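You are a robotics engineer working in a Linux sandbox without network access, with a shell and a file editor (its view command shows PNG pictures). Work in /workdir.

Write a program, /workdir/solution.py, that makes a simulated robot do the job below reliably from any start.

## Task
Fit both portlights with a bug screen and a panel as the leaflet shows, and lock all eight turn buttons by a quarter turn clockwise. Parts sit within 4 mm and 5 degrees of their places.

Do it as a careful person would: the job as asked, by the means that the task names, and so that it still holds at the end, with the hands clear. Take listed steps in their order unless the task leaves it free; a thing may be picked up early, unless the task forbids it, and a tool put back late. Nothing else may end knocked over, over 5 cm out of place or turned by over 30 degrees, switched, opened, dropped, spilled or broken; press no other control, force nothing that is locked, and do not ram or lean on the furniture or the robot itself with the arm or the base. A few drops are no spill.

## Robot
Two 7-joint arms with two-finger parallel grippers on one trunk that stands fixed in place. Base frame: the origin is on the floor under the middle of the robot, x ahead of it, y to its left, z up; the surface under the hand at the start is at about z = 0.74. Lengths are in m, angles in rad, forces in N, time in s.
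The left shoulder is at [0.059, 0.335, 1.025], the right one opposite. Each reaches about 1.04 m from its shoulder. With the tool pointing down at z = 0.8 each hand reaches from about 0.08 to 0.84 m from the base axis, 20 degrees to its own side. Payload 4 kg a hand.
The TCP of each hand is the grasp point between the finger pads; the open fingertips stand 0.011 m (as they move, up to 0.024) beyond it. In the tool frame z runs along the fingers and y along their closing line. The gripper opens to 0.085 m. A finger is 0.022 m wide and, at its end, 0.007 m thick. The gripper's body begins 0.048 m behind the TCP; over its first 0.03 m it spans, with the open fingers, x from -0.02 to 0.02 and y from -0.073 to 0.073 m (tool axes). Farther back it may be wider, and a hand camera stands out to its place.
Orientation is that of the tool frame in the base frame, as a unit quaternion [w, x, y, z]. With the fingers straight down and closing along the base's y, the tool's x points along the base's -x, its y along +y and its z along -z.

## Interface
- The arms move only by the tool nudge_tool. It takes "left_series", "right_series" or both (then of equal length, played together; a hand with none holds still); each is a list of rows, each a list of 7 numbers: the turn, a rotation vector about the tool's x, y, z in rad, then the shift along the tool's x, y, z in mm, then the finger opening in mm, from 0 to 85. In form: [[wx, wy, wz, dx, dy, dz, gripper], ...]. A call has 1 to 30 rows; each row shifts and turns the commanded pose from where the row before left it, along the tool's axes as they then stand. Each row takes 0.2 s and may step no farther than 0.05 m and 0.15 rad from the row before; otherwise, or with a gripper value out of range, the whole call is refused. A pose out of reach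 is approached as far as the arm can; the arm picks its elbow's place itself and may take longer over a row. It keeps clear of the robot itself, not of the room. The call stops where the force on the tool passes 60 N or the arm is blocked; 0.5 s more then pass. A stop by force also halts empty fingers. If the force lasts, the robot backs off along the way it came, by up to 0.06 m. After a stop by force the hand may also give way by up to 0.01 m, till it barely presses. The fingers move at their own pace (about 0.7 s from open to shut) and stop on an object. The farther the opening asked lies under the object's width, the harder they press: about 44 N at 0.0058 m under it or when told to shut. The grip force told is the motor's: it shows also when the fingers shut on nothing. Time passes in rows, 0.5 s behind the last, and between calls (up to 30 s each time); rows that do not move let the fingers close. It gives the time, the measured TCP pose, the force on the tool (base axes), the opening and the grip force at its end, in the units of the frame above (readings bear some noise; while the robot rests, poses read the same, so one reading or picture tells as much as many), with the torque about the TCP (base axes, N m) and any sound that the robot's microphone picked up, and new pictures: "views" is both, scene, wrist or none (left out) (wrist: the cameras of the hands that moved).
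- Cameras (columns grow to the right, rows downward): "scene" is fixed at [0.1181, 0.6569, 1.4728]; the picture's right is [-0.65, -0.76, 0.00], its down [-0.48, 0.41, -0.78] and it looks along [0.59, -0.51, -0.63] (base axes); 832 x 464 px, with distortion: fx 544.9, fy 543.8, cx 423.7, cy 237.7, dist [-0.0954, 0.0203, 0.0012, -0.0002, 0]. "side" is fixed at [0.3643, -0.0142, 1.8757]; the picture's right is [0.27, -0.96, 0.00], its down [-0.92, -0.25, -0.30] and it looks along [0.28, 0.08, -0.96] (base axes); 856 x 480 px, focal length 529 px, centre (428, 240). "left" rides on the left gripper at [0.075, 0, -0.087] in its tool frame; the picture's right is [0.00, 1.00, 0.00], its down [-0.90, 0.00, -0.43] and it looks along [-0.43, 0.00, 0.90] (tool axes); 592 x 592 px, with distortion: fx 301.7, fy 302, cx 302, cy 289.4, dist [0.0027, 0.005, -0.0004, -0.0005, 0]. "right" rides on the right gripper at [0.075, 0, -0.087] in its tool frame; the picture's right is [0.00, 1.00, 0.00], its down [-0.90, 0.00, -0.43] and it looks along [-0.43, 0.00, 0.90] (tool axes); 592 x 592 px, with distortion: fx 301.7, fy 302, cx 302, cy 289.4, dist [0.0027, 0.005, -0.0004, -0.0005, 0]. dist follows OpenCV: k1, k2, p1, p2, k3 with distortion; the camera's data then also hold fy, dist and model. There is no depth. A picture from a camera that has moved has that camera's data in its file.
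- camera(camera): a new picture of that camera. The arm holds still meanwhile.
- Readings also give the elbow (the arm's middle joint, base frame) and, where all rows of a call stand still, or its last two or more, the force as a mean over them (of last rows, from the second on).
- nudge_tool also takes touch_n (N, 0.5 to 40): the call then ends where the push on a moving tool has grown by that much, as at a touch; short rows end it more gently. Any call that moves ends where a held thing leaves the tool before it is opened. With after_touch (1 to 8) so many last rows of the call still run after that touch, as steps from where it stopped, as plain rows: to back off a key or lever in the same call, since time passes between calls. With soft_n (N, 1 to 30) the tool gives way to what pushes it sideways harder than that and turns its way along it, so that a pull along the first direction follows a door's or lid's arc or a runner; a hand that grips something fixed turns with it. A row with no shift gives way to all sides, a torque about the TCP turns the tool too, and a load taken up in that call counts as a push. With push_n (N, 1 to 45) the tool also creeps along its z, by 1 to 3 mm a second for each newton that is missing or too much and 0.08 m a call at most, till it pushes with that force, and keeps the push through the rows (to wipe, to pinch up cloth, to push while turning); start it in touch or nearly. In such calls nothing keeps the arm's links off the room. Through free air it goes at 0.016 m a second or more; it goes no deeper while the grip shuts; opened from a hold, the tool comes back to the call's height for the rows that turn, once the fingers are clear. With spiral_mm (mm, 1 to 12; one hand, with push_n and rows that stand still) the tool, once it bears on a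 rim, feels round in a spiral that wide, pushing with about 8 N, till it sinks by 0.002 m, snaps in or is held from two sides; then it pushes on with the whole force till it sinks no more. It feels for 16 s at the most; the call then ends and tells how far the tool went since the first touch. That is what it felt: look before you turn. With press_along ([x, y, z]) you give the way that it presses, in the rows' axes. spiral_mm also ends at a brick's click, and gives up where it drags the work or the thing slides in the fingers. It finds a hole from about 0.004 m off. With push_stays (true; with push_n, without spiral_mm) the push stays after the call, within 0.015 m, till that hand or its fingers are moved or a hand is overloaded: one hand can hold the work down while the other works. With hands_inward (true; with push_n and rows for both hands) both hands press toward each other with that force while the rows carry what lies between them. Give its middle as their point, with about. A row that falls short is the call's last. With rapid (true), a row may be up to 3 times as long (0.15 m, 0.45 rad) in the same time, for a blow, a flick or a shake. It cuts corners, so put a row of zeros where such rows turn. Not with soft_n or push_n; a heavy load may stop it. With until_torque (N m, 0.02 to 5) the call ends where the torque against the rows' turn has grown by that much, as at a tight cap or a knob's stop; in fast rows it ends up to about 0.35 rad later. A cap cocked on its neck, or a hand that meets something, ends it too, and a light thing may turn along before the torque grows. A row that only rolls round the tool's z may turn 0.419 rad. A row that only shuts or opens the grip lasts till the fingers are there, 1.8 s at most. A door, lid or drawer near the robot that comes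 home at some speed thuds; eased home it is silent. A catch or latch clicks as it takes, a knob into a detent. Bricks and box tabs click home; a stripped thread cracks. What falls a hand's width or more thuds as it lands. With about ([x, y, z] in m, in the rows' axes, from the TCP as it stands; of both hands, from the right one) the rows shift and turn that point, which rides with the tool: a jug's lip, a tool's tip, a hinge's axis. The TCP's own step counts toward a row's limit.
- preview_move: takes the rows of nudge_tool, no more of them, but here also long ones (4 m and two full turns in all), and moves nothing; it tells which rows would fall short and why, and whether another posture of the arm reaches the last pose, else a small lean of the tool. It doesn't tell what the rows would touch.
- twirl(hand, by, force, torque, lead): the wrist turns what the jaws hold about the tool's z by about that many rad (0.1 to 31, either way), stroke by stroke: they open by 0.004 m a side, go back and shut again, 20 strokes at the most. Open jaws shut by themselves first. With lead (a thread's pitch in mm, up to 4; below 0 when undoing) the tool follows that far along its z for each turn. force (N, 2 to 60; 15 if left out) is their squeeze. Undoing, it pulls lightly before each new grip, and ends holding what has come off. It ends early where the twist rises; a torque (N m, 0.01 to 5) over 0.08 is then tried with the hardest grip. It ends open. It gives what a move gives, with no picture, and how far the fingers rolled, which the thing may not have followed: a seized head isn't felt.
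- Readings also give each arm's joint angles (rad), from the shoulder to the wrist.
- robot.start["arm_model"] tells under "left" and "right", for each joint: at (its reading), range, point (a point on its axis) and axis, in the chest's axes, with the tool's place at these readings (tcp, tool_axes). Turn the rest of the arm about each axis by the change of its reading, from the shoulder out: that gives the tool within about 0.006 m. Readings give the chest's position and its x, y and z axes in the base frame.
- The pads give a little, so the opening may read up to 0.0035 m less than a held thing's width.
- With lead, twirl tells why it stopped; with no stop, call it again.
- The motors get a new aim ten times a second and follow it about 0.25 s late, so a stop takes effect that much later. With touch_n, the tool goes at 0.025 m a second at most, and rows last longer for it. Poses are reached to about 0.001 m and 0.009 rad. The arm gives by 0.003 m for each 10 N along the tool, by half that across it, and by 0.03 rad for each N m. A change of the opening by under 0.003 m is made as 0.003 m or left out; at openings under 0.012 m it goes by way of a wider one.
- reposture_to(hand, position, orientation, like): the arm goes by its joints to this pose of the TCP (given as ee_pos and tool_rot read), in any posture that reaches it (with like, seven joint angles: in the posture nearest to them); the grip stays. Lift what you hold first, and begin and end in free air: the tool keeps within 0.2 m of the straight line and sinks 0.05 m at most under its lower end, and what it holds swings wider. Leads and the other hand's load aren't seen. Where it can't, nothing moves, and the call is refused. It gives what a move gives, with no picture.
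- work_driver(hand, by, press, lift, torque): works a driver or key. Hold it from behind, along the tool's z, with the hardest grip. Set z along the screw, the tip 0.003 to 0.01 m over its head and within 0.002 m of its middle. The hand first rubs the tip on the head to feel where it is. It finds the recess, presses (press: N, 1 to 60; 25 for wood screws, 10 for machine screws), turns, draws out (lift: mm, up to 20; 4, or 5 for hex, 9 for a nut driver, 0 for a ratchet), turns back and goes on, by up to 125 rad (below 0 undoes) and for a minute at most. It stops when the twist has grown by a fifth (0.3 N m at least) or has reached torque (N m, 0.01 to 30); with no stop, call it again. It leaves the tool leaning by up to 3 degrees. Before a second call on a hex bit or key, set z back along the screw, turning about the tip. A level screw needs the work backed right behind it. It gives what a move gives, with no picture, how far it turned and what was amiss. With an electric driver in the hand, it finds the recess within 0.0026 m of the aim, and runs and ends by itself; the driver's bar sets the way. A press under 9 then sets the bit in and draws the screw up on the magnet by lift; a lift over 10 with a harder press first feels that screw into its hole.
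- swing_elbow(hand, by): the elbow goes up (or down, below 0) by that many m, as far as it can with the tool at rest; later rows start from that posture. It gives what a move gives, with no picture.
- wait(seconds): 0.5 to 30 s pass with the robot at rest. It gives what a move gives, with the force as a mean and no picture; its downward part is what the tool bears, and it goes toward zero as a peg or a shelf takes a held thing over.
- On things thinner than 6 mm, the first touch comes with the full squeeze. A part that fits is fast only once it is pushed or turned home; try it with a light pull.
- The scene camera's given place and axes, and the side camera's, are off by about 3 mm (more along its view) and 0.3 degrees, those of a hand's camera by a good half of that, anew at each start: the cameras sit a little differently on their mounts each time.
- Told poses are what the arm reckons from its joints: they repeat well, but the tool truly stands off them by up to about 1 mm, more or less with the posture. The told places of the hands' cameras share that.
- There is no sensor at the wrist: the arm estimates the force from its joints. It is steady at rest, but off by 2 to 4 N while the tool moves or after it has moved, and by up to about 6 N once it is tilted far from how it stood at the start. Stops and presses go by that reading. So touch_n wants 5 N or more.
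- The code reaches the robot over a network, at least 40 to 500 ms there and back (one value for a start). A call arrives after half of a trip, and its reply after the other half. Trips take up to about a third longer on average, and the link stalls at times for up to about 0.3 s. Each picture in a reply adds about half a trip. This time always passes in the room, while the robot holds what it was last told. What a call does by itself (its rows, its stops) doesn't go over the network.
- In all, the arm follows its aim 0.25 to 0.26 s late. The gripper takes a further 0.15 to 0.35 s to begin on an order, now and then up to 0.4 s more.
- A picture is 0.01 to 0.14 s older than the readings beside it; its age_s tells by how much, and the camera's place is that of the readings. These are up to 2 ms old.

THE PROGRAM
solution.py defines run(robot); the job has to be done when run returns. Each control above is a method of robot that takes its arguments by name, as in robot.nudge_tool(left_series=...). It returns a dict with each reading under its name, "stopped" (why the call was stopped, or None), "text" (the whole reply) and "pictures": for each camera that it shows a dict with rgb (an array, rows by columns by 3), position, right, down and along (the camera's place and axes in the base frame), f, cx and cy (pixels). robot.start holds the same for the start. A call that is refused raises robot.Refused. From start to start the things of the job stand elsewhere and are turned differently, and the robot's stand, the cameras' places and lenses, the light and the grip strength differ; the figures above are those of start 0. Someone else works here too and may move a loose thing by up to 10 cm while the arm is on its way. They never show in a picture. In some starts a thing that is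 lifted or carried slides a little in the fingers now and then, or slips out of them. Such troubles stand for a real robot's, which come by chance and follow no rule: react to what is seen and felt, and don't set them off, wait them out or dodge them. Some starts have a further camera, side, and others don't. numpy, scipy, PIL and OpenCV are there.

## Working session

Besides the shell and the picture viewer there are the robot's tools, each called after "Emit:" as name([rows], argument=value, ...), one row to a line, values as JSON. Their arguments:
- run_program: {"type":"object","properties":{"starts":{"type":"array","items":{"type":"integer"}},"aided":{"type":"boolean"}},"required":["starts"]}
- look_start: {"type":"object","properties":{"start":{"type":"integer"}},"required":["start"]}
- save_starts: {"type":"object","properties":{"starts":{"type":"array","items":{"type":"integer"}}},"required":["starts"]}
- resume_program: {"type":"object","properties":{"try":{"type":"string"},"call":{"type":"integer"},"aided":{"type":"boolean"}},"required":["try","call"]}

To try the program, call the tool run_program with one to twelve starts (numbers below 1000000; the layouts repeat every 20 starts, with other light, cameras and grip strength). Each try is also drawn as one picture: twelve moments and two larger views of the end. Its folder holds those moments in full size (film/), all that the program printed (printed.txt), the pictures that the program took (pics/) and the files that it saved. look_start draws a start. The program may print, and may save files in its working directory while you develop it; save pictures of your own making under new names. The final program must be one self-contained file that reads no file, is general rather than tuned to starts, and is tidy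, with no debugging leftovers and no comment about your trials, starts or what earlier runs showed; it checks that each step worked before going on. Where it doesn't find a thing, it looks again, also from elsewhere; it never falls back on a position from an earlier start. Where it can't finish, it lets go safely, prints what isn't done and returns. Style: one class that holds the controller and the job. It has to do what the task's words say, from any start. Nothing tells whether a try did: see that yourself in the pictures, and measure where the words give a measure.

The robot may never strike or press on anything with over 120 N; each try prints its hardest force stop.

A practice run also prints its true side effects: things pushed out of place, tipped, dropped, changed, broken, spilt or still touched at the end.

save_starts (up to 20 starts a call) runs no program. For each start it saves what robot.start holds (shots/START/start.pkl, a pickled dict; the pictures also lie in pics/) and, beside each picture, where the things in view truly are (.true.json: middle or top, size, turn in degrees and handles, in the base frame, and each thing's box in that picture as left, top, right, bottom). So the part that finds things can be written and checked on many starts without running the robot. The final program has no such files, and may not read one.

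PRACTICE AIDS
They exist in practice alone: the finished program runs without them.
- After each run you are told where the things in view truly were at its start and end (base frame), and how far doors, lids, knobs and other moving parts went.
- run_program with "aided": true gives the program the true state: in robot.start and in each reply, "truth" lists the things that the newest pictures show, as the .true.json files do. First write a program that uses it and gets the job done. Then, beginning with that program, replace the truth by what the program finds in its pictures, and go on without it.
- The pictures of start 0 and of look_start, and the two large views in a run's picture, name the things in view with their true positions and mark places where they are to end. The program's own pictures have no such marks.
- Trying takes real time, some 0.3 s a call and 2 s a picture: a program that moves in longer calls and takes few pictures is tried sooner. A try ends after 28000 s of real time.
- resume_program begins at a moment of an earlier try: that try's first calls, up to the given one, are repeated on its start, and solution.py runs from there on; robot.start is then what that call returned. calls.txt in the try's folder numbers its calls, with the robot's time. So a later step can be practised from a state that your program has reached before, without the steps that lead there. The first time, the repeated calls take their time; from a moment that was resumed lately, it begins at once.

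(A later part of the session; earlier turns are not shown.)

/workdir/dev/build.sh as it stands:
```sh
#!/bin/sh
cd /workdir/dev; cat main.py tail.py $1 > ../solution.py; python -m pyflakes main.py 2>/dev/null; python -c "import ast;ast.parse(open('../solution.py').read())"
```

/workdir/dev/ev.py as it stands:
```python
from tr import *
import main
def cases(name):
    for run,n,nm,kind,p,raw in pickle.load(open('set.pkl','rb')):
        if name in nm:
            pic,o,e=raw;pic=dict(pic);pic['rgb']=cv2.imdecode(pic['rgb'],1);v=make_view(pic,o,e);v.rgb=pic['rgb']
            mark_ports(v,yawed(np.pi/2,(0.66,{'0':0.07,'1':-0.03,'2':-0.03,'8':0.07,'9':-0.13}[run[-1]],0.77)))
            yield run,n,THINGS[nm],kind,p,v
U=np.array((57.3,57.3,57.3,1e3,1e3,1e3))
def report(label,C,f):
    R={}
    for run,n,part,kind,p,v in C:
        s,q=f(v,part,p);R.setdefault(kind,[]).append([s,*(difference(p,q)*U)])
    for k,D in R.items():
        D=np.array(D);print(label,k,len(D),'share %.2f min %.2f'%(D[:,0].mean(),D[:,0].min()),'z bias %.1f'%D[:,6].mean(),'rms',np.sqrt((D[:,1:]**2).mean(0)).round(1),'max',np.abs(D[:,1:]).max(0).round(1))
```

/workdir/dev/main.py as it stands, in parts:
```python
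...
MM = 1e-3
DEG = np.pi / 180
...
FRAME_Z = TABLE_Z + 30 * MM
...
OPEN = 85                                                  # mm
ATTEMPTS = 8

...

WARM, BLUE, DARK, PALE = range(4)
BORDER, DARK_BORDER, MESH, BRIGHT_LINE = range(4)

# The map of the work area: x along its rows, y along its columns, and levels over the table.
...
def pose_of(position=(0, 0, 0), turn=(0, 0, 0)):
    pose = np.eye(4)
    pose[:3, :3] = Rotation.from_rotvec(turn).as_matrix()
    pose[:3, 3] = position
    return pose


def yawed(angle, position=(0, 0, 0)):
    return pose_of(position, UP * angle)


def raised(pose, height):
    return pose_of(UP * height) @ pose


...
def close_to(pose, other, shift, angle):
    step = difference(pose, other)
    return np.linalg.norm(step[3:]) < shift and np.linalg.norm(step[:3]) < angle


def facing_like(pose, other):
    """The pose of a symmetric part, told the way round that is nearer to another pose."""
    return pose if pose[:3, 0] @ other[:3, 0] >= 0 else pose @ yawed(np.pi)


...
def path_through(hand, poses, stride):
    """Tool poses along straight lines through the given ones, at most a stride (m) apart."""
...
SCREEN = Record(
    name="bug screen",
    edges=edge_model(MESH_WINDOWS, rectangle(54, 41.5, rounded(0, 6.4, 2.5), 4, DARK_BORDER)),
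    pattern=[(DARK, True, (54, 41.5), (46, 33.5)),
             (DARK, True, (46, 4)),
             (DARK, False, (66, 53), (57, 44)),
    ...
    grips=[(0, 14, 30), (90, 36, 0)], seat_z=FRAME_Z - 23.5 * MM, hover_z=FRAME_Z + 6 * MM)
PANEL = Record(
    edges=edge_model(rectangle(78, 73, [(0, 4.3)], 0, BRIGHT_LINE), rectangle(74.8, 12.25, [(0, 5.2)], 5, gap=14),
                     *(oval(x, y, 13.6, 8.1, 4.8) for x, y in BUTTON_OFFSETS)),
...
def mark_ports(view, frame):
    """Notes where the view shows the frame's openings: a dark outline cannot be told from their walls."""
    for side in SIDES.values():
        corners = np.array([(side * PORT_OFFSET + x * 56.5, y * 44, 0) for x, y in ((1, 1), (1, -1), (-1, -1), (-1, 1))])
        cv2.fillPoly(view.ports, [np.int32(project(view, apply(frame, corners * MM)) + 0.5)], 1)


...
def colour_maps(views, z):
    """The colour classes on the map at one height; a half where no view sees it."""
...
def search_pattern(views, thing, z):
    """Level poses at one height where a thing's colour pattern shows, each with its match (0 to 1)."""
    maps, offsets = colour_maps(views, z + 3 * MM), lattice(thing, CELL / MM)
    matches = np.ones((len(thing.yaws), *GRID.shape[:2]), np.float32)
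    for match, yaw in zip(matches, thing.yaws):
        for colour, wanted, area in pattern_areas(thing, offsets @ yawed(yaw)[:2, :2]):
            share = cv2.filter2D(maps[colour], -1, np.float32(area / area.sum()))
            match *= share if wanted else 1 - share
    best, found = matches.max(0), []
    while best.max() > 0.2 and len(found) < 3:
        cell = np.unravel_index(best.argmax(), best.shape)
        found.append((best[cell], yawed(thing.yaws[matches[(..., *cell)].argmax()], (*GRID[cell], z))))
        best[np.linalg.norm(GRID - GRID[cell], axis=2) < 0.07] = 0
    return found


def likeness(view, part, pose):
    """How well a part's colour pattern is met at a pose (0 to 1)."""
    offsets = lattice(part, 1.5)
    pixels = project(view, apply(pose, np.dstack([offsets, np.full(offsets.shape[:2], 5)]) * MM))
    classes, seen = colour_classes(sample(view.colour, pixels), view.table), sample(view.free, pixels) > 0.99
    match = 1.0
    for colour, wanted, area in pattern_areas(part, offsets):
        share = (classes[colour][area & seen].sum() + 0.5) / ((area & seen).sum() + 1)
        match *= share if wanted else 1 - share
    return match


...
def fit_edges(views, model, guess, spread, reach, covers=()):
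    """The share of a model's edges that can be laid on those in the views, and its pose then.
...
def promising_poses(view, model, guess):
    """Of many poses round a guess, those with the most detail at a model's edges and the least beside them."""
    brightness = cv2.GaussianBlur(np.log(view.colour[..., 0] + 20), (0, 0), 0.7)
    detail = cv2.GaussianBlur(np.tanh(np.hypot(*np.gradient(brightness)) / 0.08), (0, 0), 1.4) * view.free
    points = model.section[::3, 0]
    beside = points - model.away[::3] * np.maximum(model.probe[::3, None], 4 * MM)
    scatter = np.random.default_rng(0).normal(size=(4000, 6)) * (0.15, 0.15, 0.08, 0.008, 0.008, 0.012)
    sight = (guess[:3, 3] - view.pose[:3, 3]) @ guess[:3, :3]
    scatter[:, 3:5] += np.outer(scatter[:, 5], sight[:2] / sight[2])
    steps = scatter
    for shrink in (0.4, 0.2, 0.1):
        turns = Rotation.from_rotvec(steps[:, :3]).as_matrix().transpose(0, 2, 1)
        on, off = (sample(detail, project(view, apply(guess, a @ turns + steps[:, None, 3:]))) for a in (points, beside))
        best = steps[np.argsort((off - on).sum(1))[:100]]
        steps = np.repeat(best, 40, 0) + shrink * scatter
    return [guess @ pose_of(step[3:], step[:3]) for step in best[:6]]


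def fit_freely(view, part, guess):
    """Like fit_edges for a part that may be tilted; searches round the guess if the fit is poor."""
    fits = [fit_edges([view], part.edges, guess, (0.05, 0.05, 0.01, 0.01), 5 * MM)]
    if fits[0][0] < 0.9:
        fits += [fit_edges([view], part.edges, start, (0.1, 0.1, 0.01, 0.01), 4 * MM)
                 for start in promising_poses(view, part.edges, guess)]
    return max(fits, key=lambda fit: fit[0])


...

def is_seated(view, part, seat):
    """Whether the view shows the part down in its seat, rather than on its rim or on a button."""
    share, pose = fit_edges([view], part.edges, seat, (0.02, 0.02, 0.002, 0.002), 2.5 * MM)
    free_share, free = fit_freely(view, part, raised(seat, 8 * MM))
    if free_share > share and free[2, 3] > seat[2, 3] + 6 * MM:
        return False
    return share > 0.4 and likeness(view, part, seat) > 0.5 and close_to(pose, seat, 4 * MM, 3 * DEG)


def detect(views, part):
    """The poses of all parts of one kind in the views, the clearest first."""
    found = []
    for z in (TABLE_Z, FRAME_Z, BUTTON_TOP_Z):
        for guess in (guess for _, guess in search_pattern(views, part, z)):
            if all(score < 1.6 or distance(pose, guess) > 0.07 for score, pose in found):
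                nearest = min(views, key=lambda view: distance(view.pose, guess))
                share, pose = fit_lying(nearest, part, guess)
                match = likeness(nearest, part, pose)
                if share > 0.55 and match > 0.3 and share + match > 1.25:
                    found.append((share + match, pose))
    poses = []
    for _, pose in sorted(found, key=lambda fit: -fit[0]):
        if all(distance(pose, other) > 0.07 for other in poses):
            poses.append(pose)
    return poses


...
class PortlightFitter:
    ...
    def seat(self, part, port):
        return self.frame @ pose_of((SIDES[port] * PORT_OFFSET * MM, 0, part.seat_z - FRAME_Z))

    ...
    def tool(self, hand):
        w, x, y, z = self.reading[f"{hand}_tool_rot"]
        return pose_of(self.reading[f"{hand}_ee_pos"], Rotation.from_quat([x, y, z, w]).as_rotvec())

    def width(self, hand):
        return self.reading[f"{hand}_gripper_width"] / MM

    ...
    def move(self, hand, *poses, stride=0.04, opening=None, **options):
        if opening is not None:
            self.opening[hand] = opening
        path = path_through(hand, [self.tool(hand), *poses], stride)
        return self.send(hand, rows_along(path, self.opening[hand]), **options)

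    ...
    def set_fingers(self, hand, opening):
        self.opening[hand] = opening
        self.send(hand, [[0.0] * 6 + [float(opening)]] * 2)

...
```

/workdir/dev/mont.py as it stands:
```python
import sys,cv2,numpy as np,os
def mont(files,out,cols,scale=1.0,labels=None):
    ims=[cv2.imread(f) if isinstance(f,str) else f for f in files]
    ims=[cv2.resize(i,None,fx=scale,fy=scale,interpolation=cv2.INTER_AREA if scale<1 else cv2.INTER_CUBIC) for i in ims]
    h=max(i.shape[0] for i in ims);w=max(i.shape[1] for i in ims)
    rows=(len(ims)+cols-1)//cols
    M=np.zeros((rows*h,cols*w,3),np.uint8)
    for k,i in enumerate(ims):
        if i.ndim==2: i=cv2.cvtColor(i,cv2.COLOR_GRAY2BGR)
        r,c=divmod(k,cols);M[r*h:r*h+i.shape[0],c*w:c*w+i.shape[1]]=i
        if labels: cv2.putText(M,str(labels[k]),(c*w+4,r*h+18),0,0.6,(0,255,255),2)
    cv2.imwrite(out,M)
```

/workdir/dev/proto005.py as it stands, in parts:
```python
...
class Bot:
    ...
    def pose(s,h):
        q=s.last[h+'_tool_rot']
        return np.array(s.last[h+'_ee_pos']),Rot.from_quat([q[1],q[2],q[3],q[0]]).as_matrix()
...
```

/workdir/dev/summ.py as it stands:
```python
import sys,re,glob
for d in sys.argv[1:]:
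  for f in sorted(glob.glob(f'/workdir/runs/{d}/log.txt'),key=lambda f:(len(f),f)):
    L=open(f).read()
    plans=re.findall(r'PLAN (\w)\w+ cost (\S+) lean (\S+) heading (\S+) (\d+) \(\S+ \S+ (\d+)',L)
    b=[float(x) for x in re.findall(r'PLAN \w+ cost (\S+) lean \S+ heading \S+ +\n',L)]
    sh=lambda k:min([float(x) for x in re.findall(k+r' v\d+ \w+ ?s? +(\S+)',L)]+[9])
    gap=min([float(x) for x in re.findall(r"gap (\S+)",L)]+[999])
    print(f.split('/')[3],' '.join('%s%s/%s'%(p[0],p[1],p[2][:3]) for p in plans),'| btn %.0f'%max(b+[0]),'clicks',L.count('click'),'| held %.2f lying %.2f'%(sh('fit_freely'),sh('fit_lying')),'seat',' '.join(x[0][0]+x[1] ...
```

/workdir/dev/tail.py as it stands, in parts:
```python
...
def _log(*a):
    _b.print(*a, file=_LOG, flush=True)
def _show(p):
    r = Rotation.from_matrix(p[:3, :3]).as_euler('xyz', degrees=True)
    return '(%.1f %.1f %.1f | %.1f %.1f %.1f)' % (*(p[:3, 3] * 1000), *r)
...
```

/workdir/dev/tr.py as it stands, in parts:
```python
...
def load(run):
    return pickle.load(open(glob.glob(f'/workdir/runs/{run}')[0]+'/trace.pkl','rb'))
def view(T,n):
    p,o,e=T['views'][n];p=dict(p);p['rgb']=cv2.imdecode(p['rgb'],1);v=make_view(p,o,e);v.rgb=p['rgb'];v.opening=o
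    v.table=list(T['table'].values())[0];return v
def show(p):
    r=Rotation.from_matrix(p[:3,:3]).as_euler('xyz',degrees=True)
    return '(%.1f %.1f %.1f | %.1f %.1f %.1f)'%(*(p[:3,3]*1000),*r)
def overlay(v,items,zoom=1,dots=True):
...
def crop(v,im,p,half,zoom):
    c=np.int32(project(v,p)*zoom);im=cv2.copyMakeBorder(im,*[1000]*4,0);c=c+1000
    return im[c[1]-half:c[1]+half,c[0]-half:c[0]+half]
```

Emit:
run_program(starts=[12,15,18,19,16])

```text
start 12: the program ran to its end; ended at 470 s after 172 calls; force stops 0; side effects: none; picture: runs/011_start12/film.png
truly, at the start (base frame, m): bug screen middle [0.93, 0.451, 0.75], turned 150.0 degrees; blue window panel middle [0.61, -0.384, 0.753], turned 11.0 degrees; bug screen middle [0.819, -0.203, 0.75], turned -19.0 degrees; beige shade panel middle [0.66, 0.408, 0.753], turned -95.0 degrees; sixth portlight turn button middle [0.599, -0.13, 0.782], turned to 0.0 degrees (shut 0.0, open 90.0); first portlight turn button middle [0.599, 0.27, 0.782], turned to 0.0 degrees (shut 0.0, open 90.0); fifth portlight turn button middle [0.599, -0.03, 0.782], turned to 0.0 degrees (shut 0.0, open 90.0); second portlight turn button middle [0.599, 0.17, 0.782], turned to 0.0 degrees (shut 0.0, open 90.0); eighth portlight turn button middle [0.721, -0.13, 0.782], turned to 0.0 degrees (shut 0.0, open 90.0); third portlight turn button middle [0.721, 0.27, 0.782], turned to 0.0 degrees (shut 0.0, open 90.0); seventh portlight turn button middle [0.721, -0.03, 0.782], turned to 0.0 degrees (shut 0.0, open 90.0); fourth portlight turn button middle [0.721, 0.17, 0.782], turned to 0.0 degrees (shut 0.0, open 90.0); portlight leaflet middle [0.876, 0.16, 0.873], turned -92.0 degrees
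truly, at the end (base frame, m): bug screen middle [0.66, 0.22, 0.757], turned 90.0 degrees; blue window panel middle [0.66, 0.22, 0.783], turned 90.0 degrees; bug screen middle [0.66, -0.081, 0.757], turned 90.0 degrees; beige shade panel middle [0.661, -0.081, 0.783], turned -90.0 degrees; white kit box left lid wing middle [0.607, -0.678, 0.741], turned to 0.0 degrees (shut 90.0, open 0.0); first portlight turn button middle [0.599, 0.27, 0.782], turned to 90.0 degrees (shut 0.0, open 90.0); white kit box lid flap middle [0.71, -0.596, 0.741], turned to 0.0 degrees (shut 90.0, open 0.0); white kit box left back ear middle [0.596, -0.771, 0.741], turned to 0.0 degrees (shut 90.0, open 0.0)
truly, parts that move: sixth portlight turn button turns from 0 (shut) to 90 (open) degrees: 0 at the start, 0 to 90 on the way, 90 at the end; first portlight turn button turns from 0 (shut) to 90 (open) degrees: 0 at the start, 0 to 90 on the way, 90 at the end; fifth portlight turn button turns from 0 (shut) to 90 (open) degrees: 0 at the start, 0 to 90 on the way, 90 at the end; second portlight turn button turns from 0 (shut) to 90 (open) degrees: 0 at the start, 0 to 90 on the way, 90 at the end; eighth portlight turn button turns from 0 (shut) to 90 (open) degrees: 0 at the start, 0 to 90 on the way, 90 at the end; third portlight turn button turns from 0 (shut) to 90 (open) degrees: 0 at the start, 0 to 90 on the way, 90 at the end; seventh portlight turn button turns from 0 (shut) to 90 (open) degrees: 0 at the start, 0 to 90 on the way, 90 at the end; fourth portlight turn button turns from 0 (shut) to 90 (open) degrees: 0 at the start, 0 to 90 on the way, 90 at the end
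All done.

start 15: the program ran to its end; ended at 420 s after 171 calls; force stops 0; side effects: none; picture: runs/011_start15/film.png
truly, at the start (base frame, m): bug screen middle [0.826, 0.208, 0.75], turned 172.0 degrees; blue window panel middle [0.645, -0.486, 0.753], turned -26.0 degrees; bug screen middle [0.864, -0.436, 0.75], turned -61.0 degrees; beige shade panel middle [0.607, 0.271, 0.753], turned -90.0 degrees; first portlight turn button middle [0.599, 0.12, 0.782], turned to 0.0 degrees (shut 0.0, open 90.0); sixth portlight turn button middle [0.599, -0.28, 0.782], turned to 0.0 degrees (shut 0.0, open 90.0); second portlight turn button middle [0.599, 0.02, 0.782], turned to 0.0 degrees (shut 0.0, open 90.0); fifth portlight turn button middle [0.599, -0.18, 0.782], turned to 0.0 degrees (shut 0.0, open 90.0); third portlight turn button middle [0.721, 0.12, 0.782], turned to 0.0 degrees (shut 0.0, open 90.0); eighth portlight turn button middle [0.721, -0.28, 0.782], turned to 0.0 degrees (shut 0.0, open 90.0); fourth portlight turn button middle [0.721, 0.02, 0.782], turned to 0.0 degrees (shut 0.0, open 90.0); seventh portlight turn button middle [0.721, -0.18, 0.782], turned to 0.0 degrees (shut 0.0, open 90.0)
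truly, at the end (base frame, m): bug screen middle [0.661, 0.071, 0.757], turned 90.0 degrees; blue window panel middle [0.661, 0.07, 0.783], turned 90.0 degrees; bug screen middle [0.66, -0.231, 0.757], turned -90.0 degrees; beige shade panel middle [0.66, -0.23, 0.783], turned -90.0 degrees; sixth portlight turn button middle [0.599, -0.28, 0.782], turned to 90.0 degrees (shut 0.0, open 90.0)
truly, parts that move: first portlight turn button turns from 0 (shut) to 90 (open) degrees: 0 at the start, 0 to 90 on the way, 90 at the end; sixth portlight turn button turns from 0 (shut) to 90 (open) degrees: 0 at the start, 0 to 90 on the way, 90 at the end; second portlight turn button turns from 0 (shut) to 90 (open) degrees: 0 at the start, 0 to 90 on the way, 90 at the end; fifth portlight turn button turns from 0 (shut) to 90 (open) degrees: 0 at the start, 0 to 90 on the way, 90 at the end; third portlight turn button turns from 0 (shut) to 90 (open) degrees: 0 at the start, 0 to 90 on the way, 90 at the end; eighth portlight turn button turns from 0 (shut) to 90 (open) degrees: 0 at the start, 0 to 90 on the way, 90 at the end; fourth portlight turn button turns from 0 (shut) to 90 (open) degrees: 0 at the start, 0 to 90 on the way, 90 at the end; seventh portlight turn button turns from 0 (shut) to 90 (open) degrees: 0 at the start, 0 to 90 on the way, 90 at the end
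All done.

start 18: the program ran to its end; ended at 466 s after 177 calls; force stops 0; side effects: none; picture: runs/011_start18/film.png
truly, at the start (base frame, m): bug screen middle [0.876, 0.393, 0.75], turned 40.0 degrees; blue window panel middle [0.666, -0.322, 0.753], turned 165.0 degrees; bug screen middle [0.92, -0.295, 0.75], turned -48.0 degrees; beige shade panel middle [0.646, 0.365, 0.753], turned 70.0 degrees; sixth portlight turn button middle [0.599, -0.18, 0.782], turned to 0.0 degrees (shut 0.0, open 90.0); fifth portlight turn button middle [0.599, -0.08, 0.782], turned to 0.0 degrees (shut 0.0, open 90.0); first portlight turn button middle [0.599, 0.22, 0.782], turned to 0.0 degrees (shut 0.0, open 90.0); second portlight turn button middle [0.599, 0.12, 0.782], turned to 0.0 degrees (shut 0.0, open 90.0); eighth portlight turn button middle [0.721, -0.18, 0.782], turned to 0.0 degrees (shut 0.0, open 90.0); seventh portlight turn button middle [0.721, -0.08, 0.782], turned to 0.0 degrees (shut 0.0, open 90.0); third portlight turn button middle [0.721, 0.22, 0.782], turned to 0.0 degrees (shut 0.0, open 90.0); fourth portlight turn button middle [0.721, 0.12, 0.782], turned to 0.0 degrees (shut 0.0, open 90.0)
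truly, at the end (base frame, m): bug screen middle [0.66, 0.17, 0.757], turned 90.0 degrees; blue window panel middle [0.661, 0.17, 0.783], turned 90.0 degrees; bug screen middle [0.66, -0.131, 0.757], turned 90.0 degrees; beige shade panel middle [0.66, -0.13, 0.783], turned 90.0 degrees; white kit box left lid wing middle [0.608, -0.727, 0.741], turned to 0.0 degrees (shut 90.0, open 0.0); white kit box lid flap middle [0.71, -0.646, 0.741], turned to 0.0 degrees (shut 90.0, open 0.0)
truly, parts that move: sixth portlight turn button turns from 0 (shut) to 90 (open) degrees: 0 at the start, 0 to 90 on the way, 90 at the end; fifth portlight turn button turns from 0 (shut) to 90 (open) degrees: 0 at the start, 0 to 90 on the way, 90 at the end; first portlight turn button turns from 0 (shut) to 90 (open) degrees: 0 at the start, 0 to 90 on the way, 90 at the end; second portlight turn button turns from 0 (shut) to 90 (open) degrees: 0 at the start, 0 to 90 on the way, 90 at the end; eighth portlight turn button turns from 0 (shut) to 90 (open) degrees: 0 at the start, 0 to 90 on the way, 90 at the end; seventh portlight turn button turns from 0 (shut) to 90 (open) degrees: 0 at the start, 0 to 90 on the way, 90 at the end; third portlight turn button turns from 0 (shut) to 90 (open) degrees: 0 at the start, 0 to 90 on the way, 90 at the end; fourth portlight turn button turns from 0 (shut) to 90 (open) degrees: 0 at the start, 0 to 90 on the way, 90 at the end
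All done.

start 19: the program ran to its end; ended at 379 s after 167 calls; force stops 0; side effects: none; picture: runs/011_start19/film.png
truly, at the start (base frame, m): bug screen middle [0.849, 0.282, 0.75], turned -34.0 degrees; blue window panel middle [0.635, -0.541, 0.753], turned -77.0 degrees; bug screen middle [0.836, -0.472, 0.75], turned -125.0 degrees; beige shade panel middle [0.597, 0.276, 0.753], turned -96.0 degrees; first portlight turn button middle [0.599, 0.12, 0.782], turned to 0.0 degrees (shut 0.0, open 90.0); second portlight turn button middle [0.599, 0.02, 0.782], turned to 0.0 degrees (shut 0.0, open 90.0); third portlight turn button middle [0.721, 0.12, 0.782], turned to 0.0 degrees (shut 0.0, open 90.0); fourth portlight turn button middle [0.721, 0.02, 0.782], turned to 0.0 degrees (shut 0.0, open 90.0); fifth portlight turn button middle [0.599, -0.18, 0.782], turned to 0.0 degrees (shut 0.0, open 90.0); sixth portlight turn button middle [0.599, -0.28, 0.782], turned to 0.0 degrees (shut 0.0, open 90.0); seventh portlight turn button middle [0.721, -0.18, 0.782], turned to 0.0 degrees (shut 0.0, open 90.0); eighth portlight turn button middle [0.721, -0.28, 0.782], turned to 0.0 degrees (shut 0.0, open 90.0)
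truly, at the end (base frame, m): bug screen middle [0.661, 0.069, 0.757], turned -90.0 degrees; blue window panel middle [0.661, 0.07, 0.783], turned -90.0 degrees; bug screen middle [0.661, -0.23, 0.757], turned -90.0 degrees; beige shade panel middle [0.661, -0.23, 0.783], turned -90.0 degrees; sixth portlight turn button middle [0.599, -0.28, 0.782], turned to 90.0 degrees (shut 0.0, open 90.0)
truly, parts that move: first portlight turn button turns from 0 (shut) to 90 (open) degrees: 0 at the start, 0 to 90 on the way, 90 at the end; second portlight turn button turns from 0 (shut) to 90 (open) degrees: 0 at the start, 0 to 90 on the way, 90 at the end; third portlight turn button turns from 0 (shut) to 90 (open) degrees: 0 at the start, 0 to 90 on the way, 90 at the end; fourth portlight turn button turns from 0 (shut) to 90 (open) degrees: 0 at the start, 0 to 90 on the way, 90 at the end; fifth portlight turn button turns from 0 (shut) to 90 (open) degrees: 0 at the start, 0 to 90 on the way, 90 at the end; sixth portlight turn button turns from 0 (shut) to 90 (open) degrees: 0 at the start, 0 to 90 on the way, 90 at the end; seventh portlight turn button turns from 0 (shut) to 90 (open) degrees: 0 at the start, 0 to 90 on the way, 90 at the end; eighth portlight turn button turns from 0 (shut) to 90 (open) degrees: 0 at the start, 0 to 90 on the way, 90 at the end
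All done.

start 16: the program ran to its end; ended at 470 s after 185 calls; force stops 0; side effects: none; picture: runs/011_start16/film.png
truly, at the start (base frame, m): bug screen middle [0.92, 0.366, 0.75], turned -113.0 degrees; blue window panel middle [0.648, -0.358, 0.753], turned -117.0 degrees; bug screen middle [0.932, -0.301, 0.75], turned 172.0 degrees; beige shade panel middle [0.634, 0.41, 0.753], turned 14.0 degrees; sixth portlight turn button middle [0.599, -0.13, 0.782], turned to 0.0 degrees (shut 0.0, open 90.0); fifth portlight turn button middle [0.599, -0.03, 0.782], turned to 0.0 degrees (shut 0.0, open 90.0); eighth portlight turn button middle [0.721, -0.13, 0.782], turned to 0.0 degrees (shut 0.0, open 90.0); second portlight turn button middle [0.599, 0.17, 0.782], turned to 0.0 degrees (shut 0.0, open 90.0); seventh portlight turn button middle [0.721, -0.03, 0.782], turned to 0.0 degrees (shut 0.0, open 90.0); first portlight turn button middle [0.599, 0.27, 0.782], turned to 0.0 degrees (shut 0.0, open 90.0); fourth portlight turn button middle [0.721, 0.17, 0.782], turned to 0.0 degrees (shut 0.0, open 90.0); third portlight turn button middle [0.721, 0.27, 0.782], turned to 0.0 degrees (shut 0.0, open 90.0)
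truly, at the end (base frame, m): bug screen middle [0.661, 0.219, 0.757], turned -90.0 degrees; blue window panel middle [0.661, 0.221, 0.783], turned -90.0 degrees; bug screen middle [0.661, -0.08, 0.757], turned -90.0 degrees; beige shade panel middle [0.661, -0.081, 0.783], turned -90.0 degrees; white kit box left lid wing middle [0.607, -0.678, 0.741], turned to 0.0 degrees (shut 90.0, open 0.0); first portlight turn button middle [0.599, 0.27, 0.782], turned to 90.0 degrees (shut 0.0, open 90.0); white kit box lid flap middle [0.71, -0.596, 0.741], turned to 0.0 degrees (shut 90.0, open 0.0); white kit box left back ear middle [0.596, -0.771, 0.741], turned to 0.0 degrees (shut 90.0, open 0.0)
truly, parts that move: sixth portlight turn button turns from 0 (shut) to 90 (open) degrees: 0 at the start, 0 to 90 on the way, 90 at the end; fifth portlight turn button turns from 0 (shut) to 90 (open) degrees: 0 at the start, 0 to 90 on the way, 90 at the end; eighth portlight turn button turns from 0 (shut) to 90 (open) degrees: 0 at the start, 0 to 90 on the way, 90 at the end; second portlight turn button turns from 0 (shut) to 90 (open) degrees: 0 at the start, 0 to 90 on the way, 90 at the end; seventh portlight turn button turns from 0 (shut) to 90 (open) degrees: 0 at the start, 0 to 90 on the way, 90 at the end; first portlight turn button turns from 0 (shut) to 90 (open) degrees: 0 at the start, 0 to 90 on the way, 90 at the end; fourth portlight turn button turns from 0 (shut) to 90 (open) degrees: 0 at the start, 0 to 90 on the way, 90 at the end; third portlight turn button turns from 0 (shut) to 90 (open) degrees: 0 at the start, 0 to 90 on the way, 90 at the end
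All done.
```

```bash
cd /workdir/dev; python summ.py '011_*'; cat > drop.py <<'EOF'

def _HOOK(job):
    rng = np.random.default_rng(int(abs(sum(job.reading['left_joint angles']) * 1e4) + np.asarray(job.reading['pictures']['left']['rgb']).sum()))
    count = {}
    travel = job.travel
    def bad_travel(hand, *poses, **k):
        key = len(job.fitted)
        if k.get('stride') == 0.025 and count.get(key, 0) < 2:
            count[key] = count.get(key, 0) + 1
            path = path_through(hand, [job.tool(hand), *poses], 0.01)
            n = len(path) - 1 - int(min(len(path) - 2, abs(rng.normal()) * 13))
            job.move(hand, *path[1:n + 1:2], stride=0.025)
            w = job.width(hand)
            job.set_fingers(hand, w + 10); job.move(hand, raised(job.tool(hand), 0.02)); job.set_fingers(hand, 0)
            _log('DROP', _show(job.tool(hand)))
            raise RuntimeError('dropped')
        return travel(hand, *poses, **k)
    job.travel = bad_travel
    job.lock = lambda *a: None
    global print
    def print(*a):
        _log('PRINT', *a)
        if 'dropped' not in a[0]: _b.print(a[0].replace('Could not fit the', '').replace('this time', '')[:90])
EOF
./build.sh drop.py
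```

```text
011_start12 l9.4/0.8 l8.3/0.8 r0.6/0.4 r2.3/0.6 l0.4/0.3 | btn 0 clicks 8 | held 0.83 lying 0.74 seat T.64 T.63 stops 2 short 0 gap 17.0
011_start15 l0.6/0.4 r2.6/0.7 r0.4/0.3 r2.2/0.7 | btn 0 clicks 8 | held 0.88 lying 0.74 seat T.85 T.69 stops 2 short 0 gap 53.0
011_start16 l7.7/0.7 l0.3/0.2 r3.9/0.6 r3.1/0.7 l0.4/0.3 | btn 0 clicks 8 | held 0.91 lying 0.82 seat T.73 T.71 stops 2 short 0 gap 37.0
011_start18 l1.9/0.5 r8.6/0.5 r1.0/0.5 l0.7/0.4 | btn 0 clicks 8 | held 0.70 lying 0.81 seat T.68 T.64 stops 3 short 0 gap 30.0
011_start19 l0.9/0.5 r1.8/0.4 r0.4/0.3 r1.6/0.6 | btn 0 clicks 8 | held 0.81 lying 0.70 seat T.53 T.52 stops 4 short 0 gap 31.0
```

Emit:
run_program(starts=[4,6,7])

```text
start 4: the program ran to its end; ended at 529 s after 242 calls; force stops 0; side effects: none; picture: runs/012_start4/film.png
truly, at the start (base frame, m): bug screen middle [0.886, 0.374, 0.75], turned 107.0 degrees; blue window panel middle [0.621, -0.353, 0.753], turned 83.0 degrees; bug screen middle [0.834, -0.275, 0.75], turned -62.0 degrees; beige shade panel middle [0.663, 0.424, 0.753], turned -137.0 degrees; sixth portlight turn button middle [0.599, -0.13, 0.782], turned to 0.0 degrees (shut 0.0, open 90.0); first portlight turn button middle [0.599, 0.27, 0.782], turned to 0.0 degrees (shut 0.0, open 90.0); fifth portlight turn button middle [0.599, -0.03, 0.782], turned to 0.0 degrees (shut 0.0, open 90.0); second portlight turn button middle [0.599, 0.17, 0.782], turned to 0.0 degrees (shut 0.0, open 90.0); third portlight turn button middle [0.721, 0.27, 0.782], turned to 0.0 degrees (shut 0.0, open 90.0); eighth portlight turn button middle [0.721, -0.13, 0.782], turned to 0.0 degrees (shut 0.0, open 90.0); fourth portlight turn button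 middle [0.721, 0.17, 0.782], turned to 0.0 degrees (shut 0.0, open 90.0); seventh portlight turn button middle [0.721, -0.03, 0.782], turned to 0.0 degrees (shut 0.0, open 90.0)
truly, at the end (base frame, m): bug screen middle [0.66, 0.22, 0.757], turned -90.0 degrees; blue window panel middle [0.661, 0.22, 0.783], turned -90.0 degrees; bug screen middle [0.66, -0.08, 0.757], turned 91.0 degrees; beige shade panel middle [0.659, -0.079, 0.783], turned -90.0 degrees; white kit box left lid wing middle [0.607, -0.678, 0.741], turned to 0.0 degrees (shut 90.0, open 0.0); first portlight turn button middle [0.599, 0.27, 0.782], turned to 0.0 degrees (shut 0.0, open 90.0); white kit box lid flap middle [0.71, -0.596, 0.741], turned to 0.0 degrees (shut 90.0, open 0.0); white kit box left back ear middle [0.596, -0.771, 0.741], turned to 0.0 degrees (shut 90.0, open 0.0)
truly, parts that move: sixth portlight turn button turns from 0 (shut) to 90 (open) degrees: 0 at the start, 0 to 0.1 on the way, 0.1 at the end; first portlight turn button turns from 0 (shut) to 90 (open) degrees: 0 at the start, 0 to 0 on the way, 0 at the end; fifth portlight turn button turns from 0 (shut) to 90 (open) degrees: 0 at the start, 0 to 0 on the way, 0 at the end; second portlight turn button turns from 0 (shut) to 90 (open) degrees: 0 at the start, 0 to 0.1 on the way, 0.1 at the end; third portlight turn button turns from 0 (shut) to 90 (open) degrees: 0 at the start, 0 to 0 on the way, 0 at the end; eighth portlight turn button turns from 0 (shut) to 90 (open) degrees: 0 at the start, 0 to 0.2 on the way, 0.2 at the end; fourth portlight turn button turns from 0 (shut) to 90 (open) degrees: 0 at the start, 0 to 0 on the way, 0 at the end; seventh portlight turn button turns from 0 (shut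) to 90 (open) degrees: 0 at the start, 0 to 0 on the way, 0 at the end
 right bug screen : the bug screen is no longer where it was.
All done.

start 6: the program ran to its end; ended at 547 s after 247 calls; force stops 0; side effects: none; picture: runs/012_start6/film.png
truly, at the start (base frame, m): bug screen middle [0.86, 0.289, 0.75], turned -135.0 degrees; blue window panel middle [0.653, -0.381, 0.753], turned -167.0 degrees; bug screen middle [0.84, -0.393, 0.75], turned -15.0 degrees; beige shade panel middle [0.64, 0.316, 0.753], turned -102.0 degrees; second portlight turn button middle [0.599, 0.07, 0.782], turned to 0.0 degrees (shut 0.0, open 90.0); first portlight turn button middle [0.599, 0.17, 0.782], turned to 0.0 degrees (shut 0.0, open 90.0); fifth portlight turn button middle [0.599, -0.13, 0.782], turned to 0.0 degrees (shut 0.0, open 90.0); sixth portlight turn button middle [0.599, -0.23, 0.782], turned to 0.0 degrees (shut 0.0, open 90.0); fourth portlight turn button middle [0.721, 0.07, 0.782], turned to 0.0 degrees (shut 0.0, open 90.0); third portlight turn button middle [0.721, 0.17, 0.782], turned to 0.0 degrees (shut 0.0, open 90.0); seventh portlight turn button middle [0.721, -0.13, 0.782], turned to 0.0 degrees (shut 0.0, open 90.0); eighth portlight turn button middle [0.721, -0.23, 0.782], turned to 0.0 degrees (shut 0.0, open 90.0)
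truly, at the end (base frame, m): bug screen middle [0.661, 0.12, 0.757], turned 90.0 degrees; blue window panel middle [0.66, 0.12, 0.783], turned -90.0 degrees; bug screen middle [0.66, -0.18, 0.757], turned 90.0 degrees; beige shade panel middle [0.66, -0.18, 0.783], turned -90.0 degrees; white kit box left lid wing middle [0.608, -0.777, 0.741], turned to 0.0 degrees (shut 90.0, open 0.0); sixth portlight turn button middle [0.599, -0.23, 0.782], turned to 0.0 degrees (shut 0.0, open 90.0)
truly, parts that move: second portlight turn button turns from 0 (shut) to 90 (open) degrees: 0 at the start, 0 to 0 on the way, 0 at the end; first portlight turn button turns from 0 (shut) to 90 (open) degrees: 0 at the start, 0 to 0 on the way, 0 at the end; fifth portlight turn button turns from 0 (shut) to 90 (open) degrees: 0 at the start, 0 to 0 on the way, 0 at the end; sixth portlight turn button turns from 0 (shut) to 90 (open) degrees: 0 at the start, 0 to 0 on the way, 0 at the end; fourth portlight turn button turns from 0 (shut) to 90 (open) degrees: 0 at the start, 0 to 0 on the way, 0 at the end; third portlight turn button turns from 0 (shut) to 90 (open) degrees: 0 at the start, 0 to 0 on the way, 0 at the end; seventh portlight turn button turns from 0 (shut) to 90 (open) degrees: 0 at the start, 0 to 0 on the way, 0 at the end; eighth portlight turn button turns from 0 (shut) to 90 (open) degrees: 0 at the start, 0 to 0 on the way, 0 at the end
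All done.

start 7: the program ran to its end; ended at 607 s after 285 calls; force stops 0; side effects: none; picture: runs/012_start7/film.png
truly, at the start (base frame, m): bug screen middle [0.823, 0.339, 0.75], turned 103.0 degrees; blue window panel middle [0.659, -0.388, 0.753], turned 104.0 degrees; bug screen middle [0.925, -0.3, 0.75], turned 95.0 degrees; beige shade panel middle [0.65, 0.329, 0.753], turned 175.0 degrees; sixth portlight turn button middle [0.599, -0.23, 0.782], turned to 0.0 degrees (shut 0.0, open 90.0); fifth portlight turn button middle [0.599, -0.13, 0.782], turned to 0.0 degrees (shut 0.0, open 90.0); first portlight turn button middle [0.599, 0.17, 0.782], turned to 0.0 degrees (shut 0.0, open 90.0); eighth portlight turn button middle [0.721, -0.23, 0.782], turned to 0.0 degrees (shut 0.0, open 90.0); second portlight turn button middle [0.599, 0.07, 0.782], turned to 0.0 degrees (shut 0.0, open 90.0); seventh portlight turn button middle [0.721, -0.13, 0.782], turned to 0.0 degrees (shut 0.0, open 90.0); third portlight turn button middle [0.721, 0.17, 0.782], turned to 0.0 degrees (shut 0.0, open 90.0); fourth portlight turn button middle [0.721, 0.07, 0.782], turned to 0.0 degrees (shut 0.0, open 90.0)
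truly, at the end (base frame, m): bug screen middle [0.66, 0.119, 0.757], turned -90.0 degrees; blue window panel middle [0.66, 0.121, 0.783], turned 90.0 degrees; bug screen middle [0.661, -0.18, 0.757], turned 90.0 degrees; beige shade panel middle [0.661, -0.18, 0.783], turned -90.0 degrees; sixth portlight turn button middle [0.599, -0.23, 0.782], turned to 0.0 degrees (shut 0.0, open 90.0); white kit box left lid wing middle [0.608, -0.777, 0.741], turned to 0.0 degrees (shut 90.0, open 0.0)
truly, parts that move: sixth portlight turn button turns from 0 (shut) to 90 (open) degrees: 0 at the start, 0 to 0 on the way, 0 at the end; fifth portlight turn button turns from 0 (shut) to 90 (open) degrees: 0 at the start, 0 to 0 on the way, 0 at the end; first portlight turn button turns from 0 (shut) to 90 (open) degrees: 0 at the start, 0 to 0 on the way, 0 at the end; eighth portlight turn button turns from 0 (shut) to 90 (open) degrees: 0 at the start, 0 to 0 on the way, 0 at the end; second portlight turn button turns from 0 (shut) to 90 (open) degrees: 0 at the start, 0 to 0 on the way, 0 at the end; seventh portlight turn button turns from 0 (shut) to 90 (open) degrees: 0 at the start, 0 to 0 on the way, 0 at the end; third portlight turn button turns from 0 (shut) to 90 (open) degrees: 0 at the start, 0 to 0 on the way, 0 at the end; fourth portlight turn button turns from 0 (shut) to 90 (open) degrees: 0 at the start, 0 to 0 on the way, 0 at the end
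 right bug screen : the bug screen is no longer where it was.
 right bug screen : the bug screen is no longer where it was.
All done.
```

```bash
cd /workdir/dev && python summ.py '012_*' | cut -d'|' -f2-; for s in 4 7; do grep -B5 "no longer" ../runs/012_start$s/log.txt | grep -E "fit_|detect|seated|PLAN" | cut -c1-140; done; for s in 4 6 7; do grep -B1 "^pick_up" ../runs/012_start$s/log.txt | grep fit_ | awk -F'[()]' '{split($1,a," "); split($2,b," "); printf "%s/z%.0f/t%.0f,%.0f ", a[length(a)], b[3], b[5], b[6]}'; echo; done
```

```text
 btn 0 clicks 0 | held 0.91 lying 0.15 seat F.32 F.00 T.85 T.70 stops 2 short 0 gap 36.0
 btn 0 clicks 0 | held 0.88 lying 0.70 seat F.28 F.34 T.69 T.82 stops 2 short 0 gap 51.0
 btn 0 clicks 0 | held 0.85 lying 0.47 seat F.38 F.24 T.67 F.36 F.49 F.26 F.45 F.37 F.31 F.37 T.71 stops 3 short 0 gap 43.0
    fit_lying v29 bug s 0.80 (832.6 -275.5 739.3 | 0.0 0.0 118.2) d [-0.1  0.  -0.5 -1.4 -0.8 -0.1]
    fit_lying v30 bug s 0.15 (822.2 -286.7 721.0 | 17.9 -15.3 112.1) d [ 16.9 -16.1  -3.7  -4.9  14.5 -18.3]
  PLAN right cost 0.3 lean 0.20 heading 91 14 (660.8 -179.8 746.4 | 0.0 0.0 90.1) slew 0 gap 138 142
    seated v33 bug s False 0.36 0.36
    fit_lying v33 bug s 0.53 (660.9 -191.1 753.3 | 0.0 11.0 90.0) d [ -1.2  15.6  -1.   -6.2  -2.6 -20.7]
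    detect v33 bug screen []
  PLAN right cost 0.8 lean 0.20 heading -92 14 (660.8 -179.8 746.4 | 0.0 0.0 -89.9) slew -0 gap 138 134
    seated v42 bug s False 0.45 0.45
    fit_lying v42 bug s 0.52 (665.6 -183.7 790.9 | -3.1 13.0 88.4) d [-5.5  8.9 -0.  -6.9 -9.3 12.2]
    detect v42 bug screen []
0.86/z740/t0,0 0.80/z770/t4,-3 0.86/z769/t-24,-18 0.80/z739/t0,0 0.82/z740/t0,0 0.99/z740/t0,0 1.00/z781/t0,-7 0.98/z781/t0,-8 1.00/z740/t0,0 1.00/z789/t0,-0 1.00/z789/t0,0 
0.70/z740/t-0,0 0.75/z770/t0,-0 0.74/z770/t0,-0 0.92/z740/t0,0 0.85/z770/t-2,2 1.00/z740/t-0,0 1.00/z770/t-0,0 1.00/z786/t2,-9 1.00/z740/t-0,0 1.00/z789/t-0,13 1.00/z789/t-0,13 
0.90/z740/t-0,-0 0.73/z771/t1,-2 0.87/z770/t0,-1 0.86/z739/t-0,0 0.63/z755/t-1,16 0.70/z755/t1,17 1.00/z740/t0,0 1.00/z780/t0,7 1.00/z781/t0,7 1.00/z740/t-0,-0 1.00/z787/t-2,10 1.00/z789/t0,0 
```

```bash
cd /workdir/dev && cat > t26.py <<'EOF'
from tr import *
T=load('012_start7');ims=[]
for f in T['fits']:
    if f[1]=='fit_lying' and 33<=f[0]<=46 and 'bug' in f[2]:
        v=view(T,f[0]);mark_ports(v,T['frame']);p=f[4][1]
        if v.pose[2,3]>0.97: 
            print(f[0],'%.2f'%f[4][0],show(p),'%.2f'%likeness(v,SCREEN,p));ims.append(crop(v,overlay(v,[(SCREEN,p)],1.6),p[:3,3],170,1.6))
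mont(ims[:4],'m1.png',4,1)
EOF
python t26.py
```

```text
33 0.53 (660.9 -191.1 753.3 | 0.0 11.0 90.0) 0.58
36 0.47 (661.3 -178.0 740.0 | -0.0 0.0 89.8) 0.31
37 0.63 (660.6 -191.0 755.1 | -0.6 16.1 90.0) 0.64
42 0.52 (665.6 -183.7 790.9 | -3.1 13.0 88.4) 0.58
45 0.66 (660.0 -191.7 749.3 | -0.0 8.7 89.4) 0.46
46 0.71 (660.4 -188.2 755.2 | 1.1 17.0 89.2) 0.67
```

View /workdir/dev/m1.png

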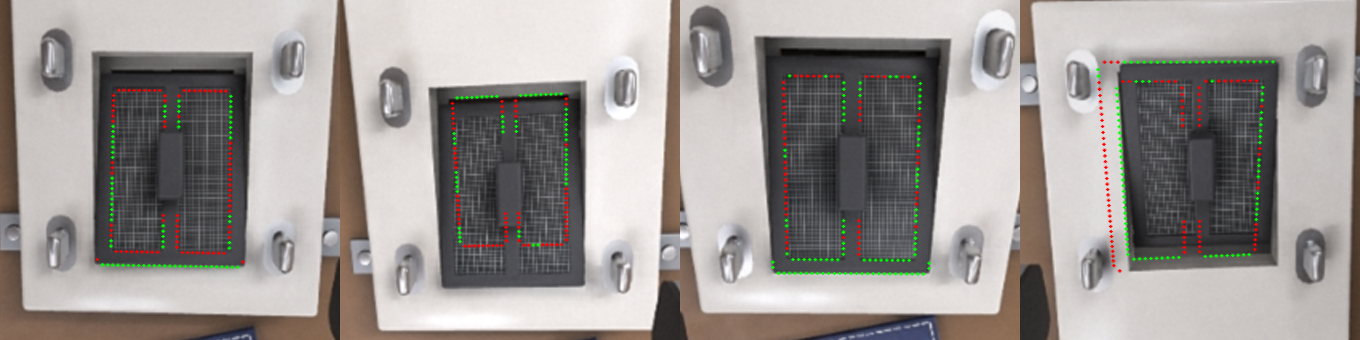

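```bash
cd /workdir/dev && cat > t27.py <<'EOF'
from ev import *
RIM=Record(half_size=SCREEN.half_size,pattern=[(DARK,False,(59.5,47),(56.5,44))])
for run in ('009_start8','010_start3','010_start5','010_start8','010_start13','011_start12','011_start15','011_start16','011_start18','011_start19','012_start4','012_start6','012_start7'):
    T=load(run);o=[]
    for n,fn,name,g,(s,p) in T['fits']:
        if 'bug' in name and ('seated' in name or fn=='seated'):
            v=view(T,n);mark_ports(v,T['frame'])
            r=[]
            for h in T['table']:
                v.table=T['table'][h];r.append(likeness(v,RIM,raised(g,0.77-0.005-g[2,3])))
            o.append('%d:%.2f/%.2f'%(n,s,min(r)))
    print(run,*o,sep='  ')
T=load('012_start7');cs=[]
for f in T['fits']:
    if f[1]=='fit_lying' and f[0] in(33,36,37,42,45,46) :
        v=view(T,f[0]);mark_ports(v,T['frame']);cs.append((f[0],v,f[3]))
for n,v,g in cs:
    tr_=yawed(np.pi/2,(0.6605,-0.191 if n<40 else -0.188,0.755))@pose_of(turn=(0,16.5*DEG,0))
    s,p=fit_edges([v],SCREEN.edges,tr_,(0.1,0.1,0.01,0.01),4*MM);print(n,show(g),'%.2f'%s,show(p))
EOF
python t27.py
```

```text
009_start8  24:0.87/1.00  40:0.58/0.55  45:0.63/0.55  49:0.34/0.55  53:0.58/0.56  54:0.58/0.55  59:0.65/0.56
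010_start3  15:0.63/1.00  25:0.64/1.00
010_start5  15:0.54/1.00  23:0.86/1.00
010_start8  20:0.69/1.00  31:0.74/0.91
010_start13  16:0.75/1.00  25:0.81/1.00
011_start12  16:0.64/1.00  24:0.63/1.00
011_start15  15:0.85/1.00  23:0.69/1.00
011_start16  21:0.73/1.00  30:0.71/1.00
011_start18  16:0.68/1.00  27:0.64/1.00
011_start19  15:0.53/1.00  24:0.52/1.00
012_start4  20:0.32/0.80  21:0.00/0.62  26:0.85/1.00  38:0.70/1.00
012_start6  15:0.28/0.63  20:0.34/0.65  25:0.69/1.00  38:0.82/1.00
012_start7  15:0.38/0.64  20:0.24/0.67  25:0.67/1.00  33:0.36/0.80  36:0.49/0.80  37:0.26/0.80  42:0.45/0.79  45:0.37/0.80  46:0.31/0.80  47:0.37/0.80  52:0.71/1.00
33 (658.8 -186.6 774.4 | 1.3 -4.7 90.8) 0.55 (661.2 -190.8 754.0 | -0.4 17.3 89.9)
36 (654.6 -176.3 782.6 | 4.2 5.8 88.3) 0.68 (661.0 -190.8 753.7 | -0.4 15.1 90.2)
37 (661.0 -190.5 754.8 | -0.6 13.1 90.2) 0.61 (660.5 -190.8 755.7 | 0.3 15.1 89.9)
42 (655.9 -177.4 778.5 | 2.4 4.1 88.5) 0.59 (659.9 -187.2 755.5 | 1.1 15.0 89.7)
45 (656.6 -178.8 777.2 | 2.9 4.2 88.5) 0.67 (660.5 -187.7 756.0 | 0.7 14.9 89.2)
46 (660.0 -191.7 749.3 | -0.0 8.7 89.4) 0.70 (660.4 -188.2 755.4 | 1.3 16.6 89.1)
```

```bash
cd /workdir/dev && python - <<'EOF'
s=open('main.py').read()
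def rep(a,b,n=1):
    global s
    assert s.count(a)>=1,a
    s=s.replace(a,b)
a=s.index('def is_seated(');b=s.index('def detect(')
s=s[:a]+'''def is_seated(view, part, seat):
    """Whether the view shows the part down in its seat, rather than on its rim or on a button."""
    share, pose = fit_edges([view], part.edges, seat, (0.02, 0.02, 0.002, 0.002), 2.5 * MM)
    if part is not SCREEN:
        return share > 0.8 and close_to(pose, seat, 4 * MM, 3 * DEG)
    rim = raised(seat, FRAME_Z - PATTERN_HEIGHT - seat[2, 3])
    return share > 0.3 and likeness(view, part, seat) > 0.3 and likeness(view, BARE_RIM, rim) > 0.86


'''+s[b:]
rep("np.dstack([offsets, np.full(offsets.shape[:2], 5)]) * MM","np.dstack([offsets * MM, np.full(offsets.shape[:2], PATTERN_HEIGHT)])")
rep("colour_maps(views, z + 3 * MM)","colour_maps(views, z + 3 * MM)")
rep("WARM, BLUE, DARK, PALE = range(4)\n","WARM, BLUE, DARK, PALE = range(4)\nPATTERN_HEIGHT = 5 * MM\n")
rep("PANEL = Record(\n    edges","BARE_RIM = Record(half_size=SCREEN.half_size, pattern=[(DARK, False, (59.5, 47), (56.5, 44))])\nPANEL = Record(\n    edges")
rep("ATTEMPTS = 8","ATTEMPTS = 12")
rep("size=(4000, 6)) * (0.15, 0.15, 0.08, 0.008, 0.008, 0.012)","size=(NN, 6)) * SC")
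rep("np.repeat(best, 40, 0)","np.repeat(best, NN // 100, 0)")
rep("best[:6]]","best[:NB * ST:ST]]")
rep("ATTEMPTS = 12","ATTEMPTS = 12\nNN, SC, NB, ST, LW = 4000, (0.15, 0.15, 0.08, 0.008, 0.008, 0.012), 6, 1, 0")
rep('''                 for start in promising_poses(view, part.edges, guess)]
    return max(fits, key=lambda fit: fit[0])''','''                 for start in promising_poses(view, part.edges, guess)]
    return max(fits, key=lambda fit: fit[0] + LW * likeness(view, part, fit[1]))''')
open('main.py','w').write(s)
EOF
cat > t28.py <<'EOF'
from ev import *
import time
T=load('012_start7');cs=[]
for f in T['fits']:
    if f[1]=='fit_lying' and f[0] in(33,36,42,45) :
        v=view(T,f[0]);v.table=T['table']['right'];mark_ports(v,T['frame']);cs.append((f[0],v,f[3],yawed(np.pi/2,(0.6605,-0.191 if f[0]<40 else -0.188,0.755))@pose_of(turn=(0,16*DEG,0))))
A=(0.15, 0.15, 0.08, 0.008, 0.008, 0.012);B=(0.22, 0.22, 0.07, 0.007, 0.007, 0.016)
for a in ((4000,A,6,1,0),(4000,B,6,1,0),(4000,B,10,5,0),(4000,B,10,5,0.5),(10000,B,10,5,0.5)):
    main.NN,main.SC,main.NB,main.ST,main.LW=a;rng=np.random.default_rng(0);o=[];t0=time.time()
    for n,v,g,t in cs:
        ok=0
        for r in range(5):
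            d=rng.normal(size=6)*(0.03,0.03,0.02,0.002,0.002,0.004)
            s,p=fit_freely(v,SCREEN,g@pose_of(d[3:],d[:3]));ok+=close_to(p,facing_like(t,p),4*MM,8*DEG)
        o.append(int(ok))
    print(a,o,'%.1fs'%((time.time()-t0)/20))
EOF
python t28.py
```

```text
(4000, (0.15, 0.15, 0.08, 0.008, 0.008, 0.012), 6, 1, 0) [4, 3, 2, 0] 0.4s
(4000, (0.22, 0.22, 0.07, 0.007, 0.007, 0.016), 6, 1, 0) [3, 4, 2, 1] 0.4s
(4000, (0.22, 0.22, 0.07, 0.007, 0.007, 0.016), 10, 5, 0) [1, 4, 1, 2] 0.5s
(4000, (0.22, 0.22, 0.07, 0.007, 0.007, 0.016), 10, 5, 0.5) [1, 2, 0, 2] 0.5s
(10000, (0.22, 0.22, 0.07, 0.007, 0.007, 0.016), 10, 5, 0.5) [3, 4, 1, 3] 0.8s
```

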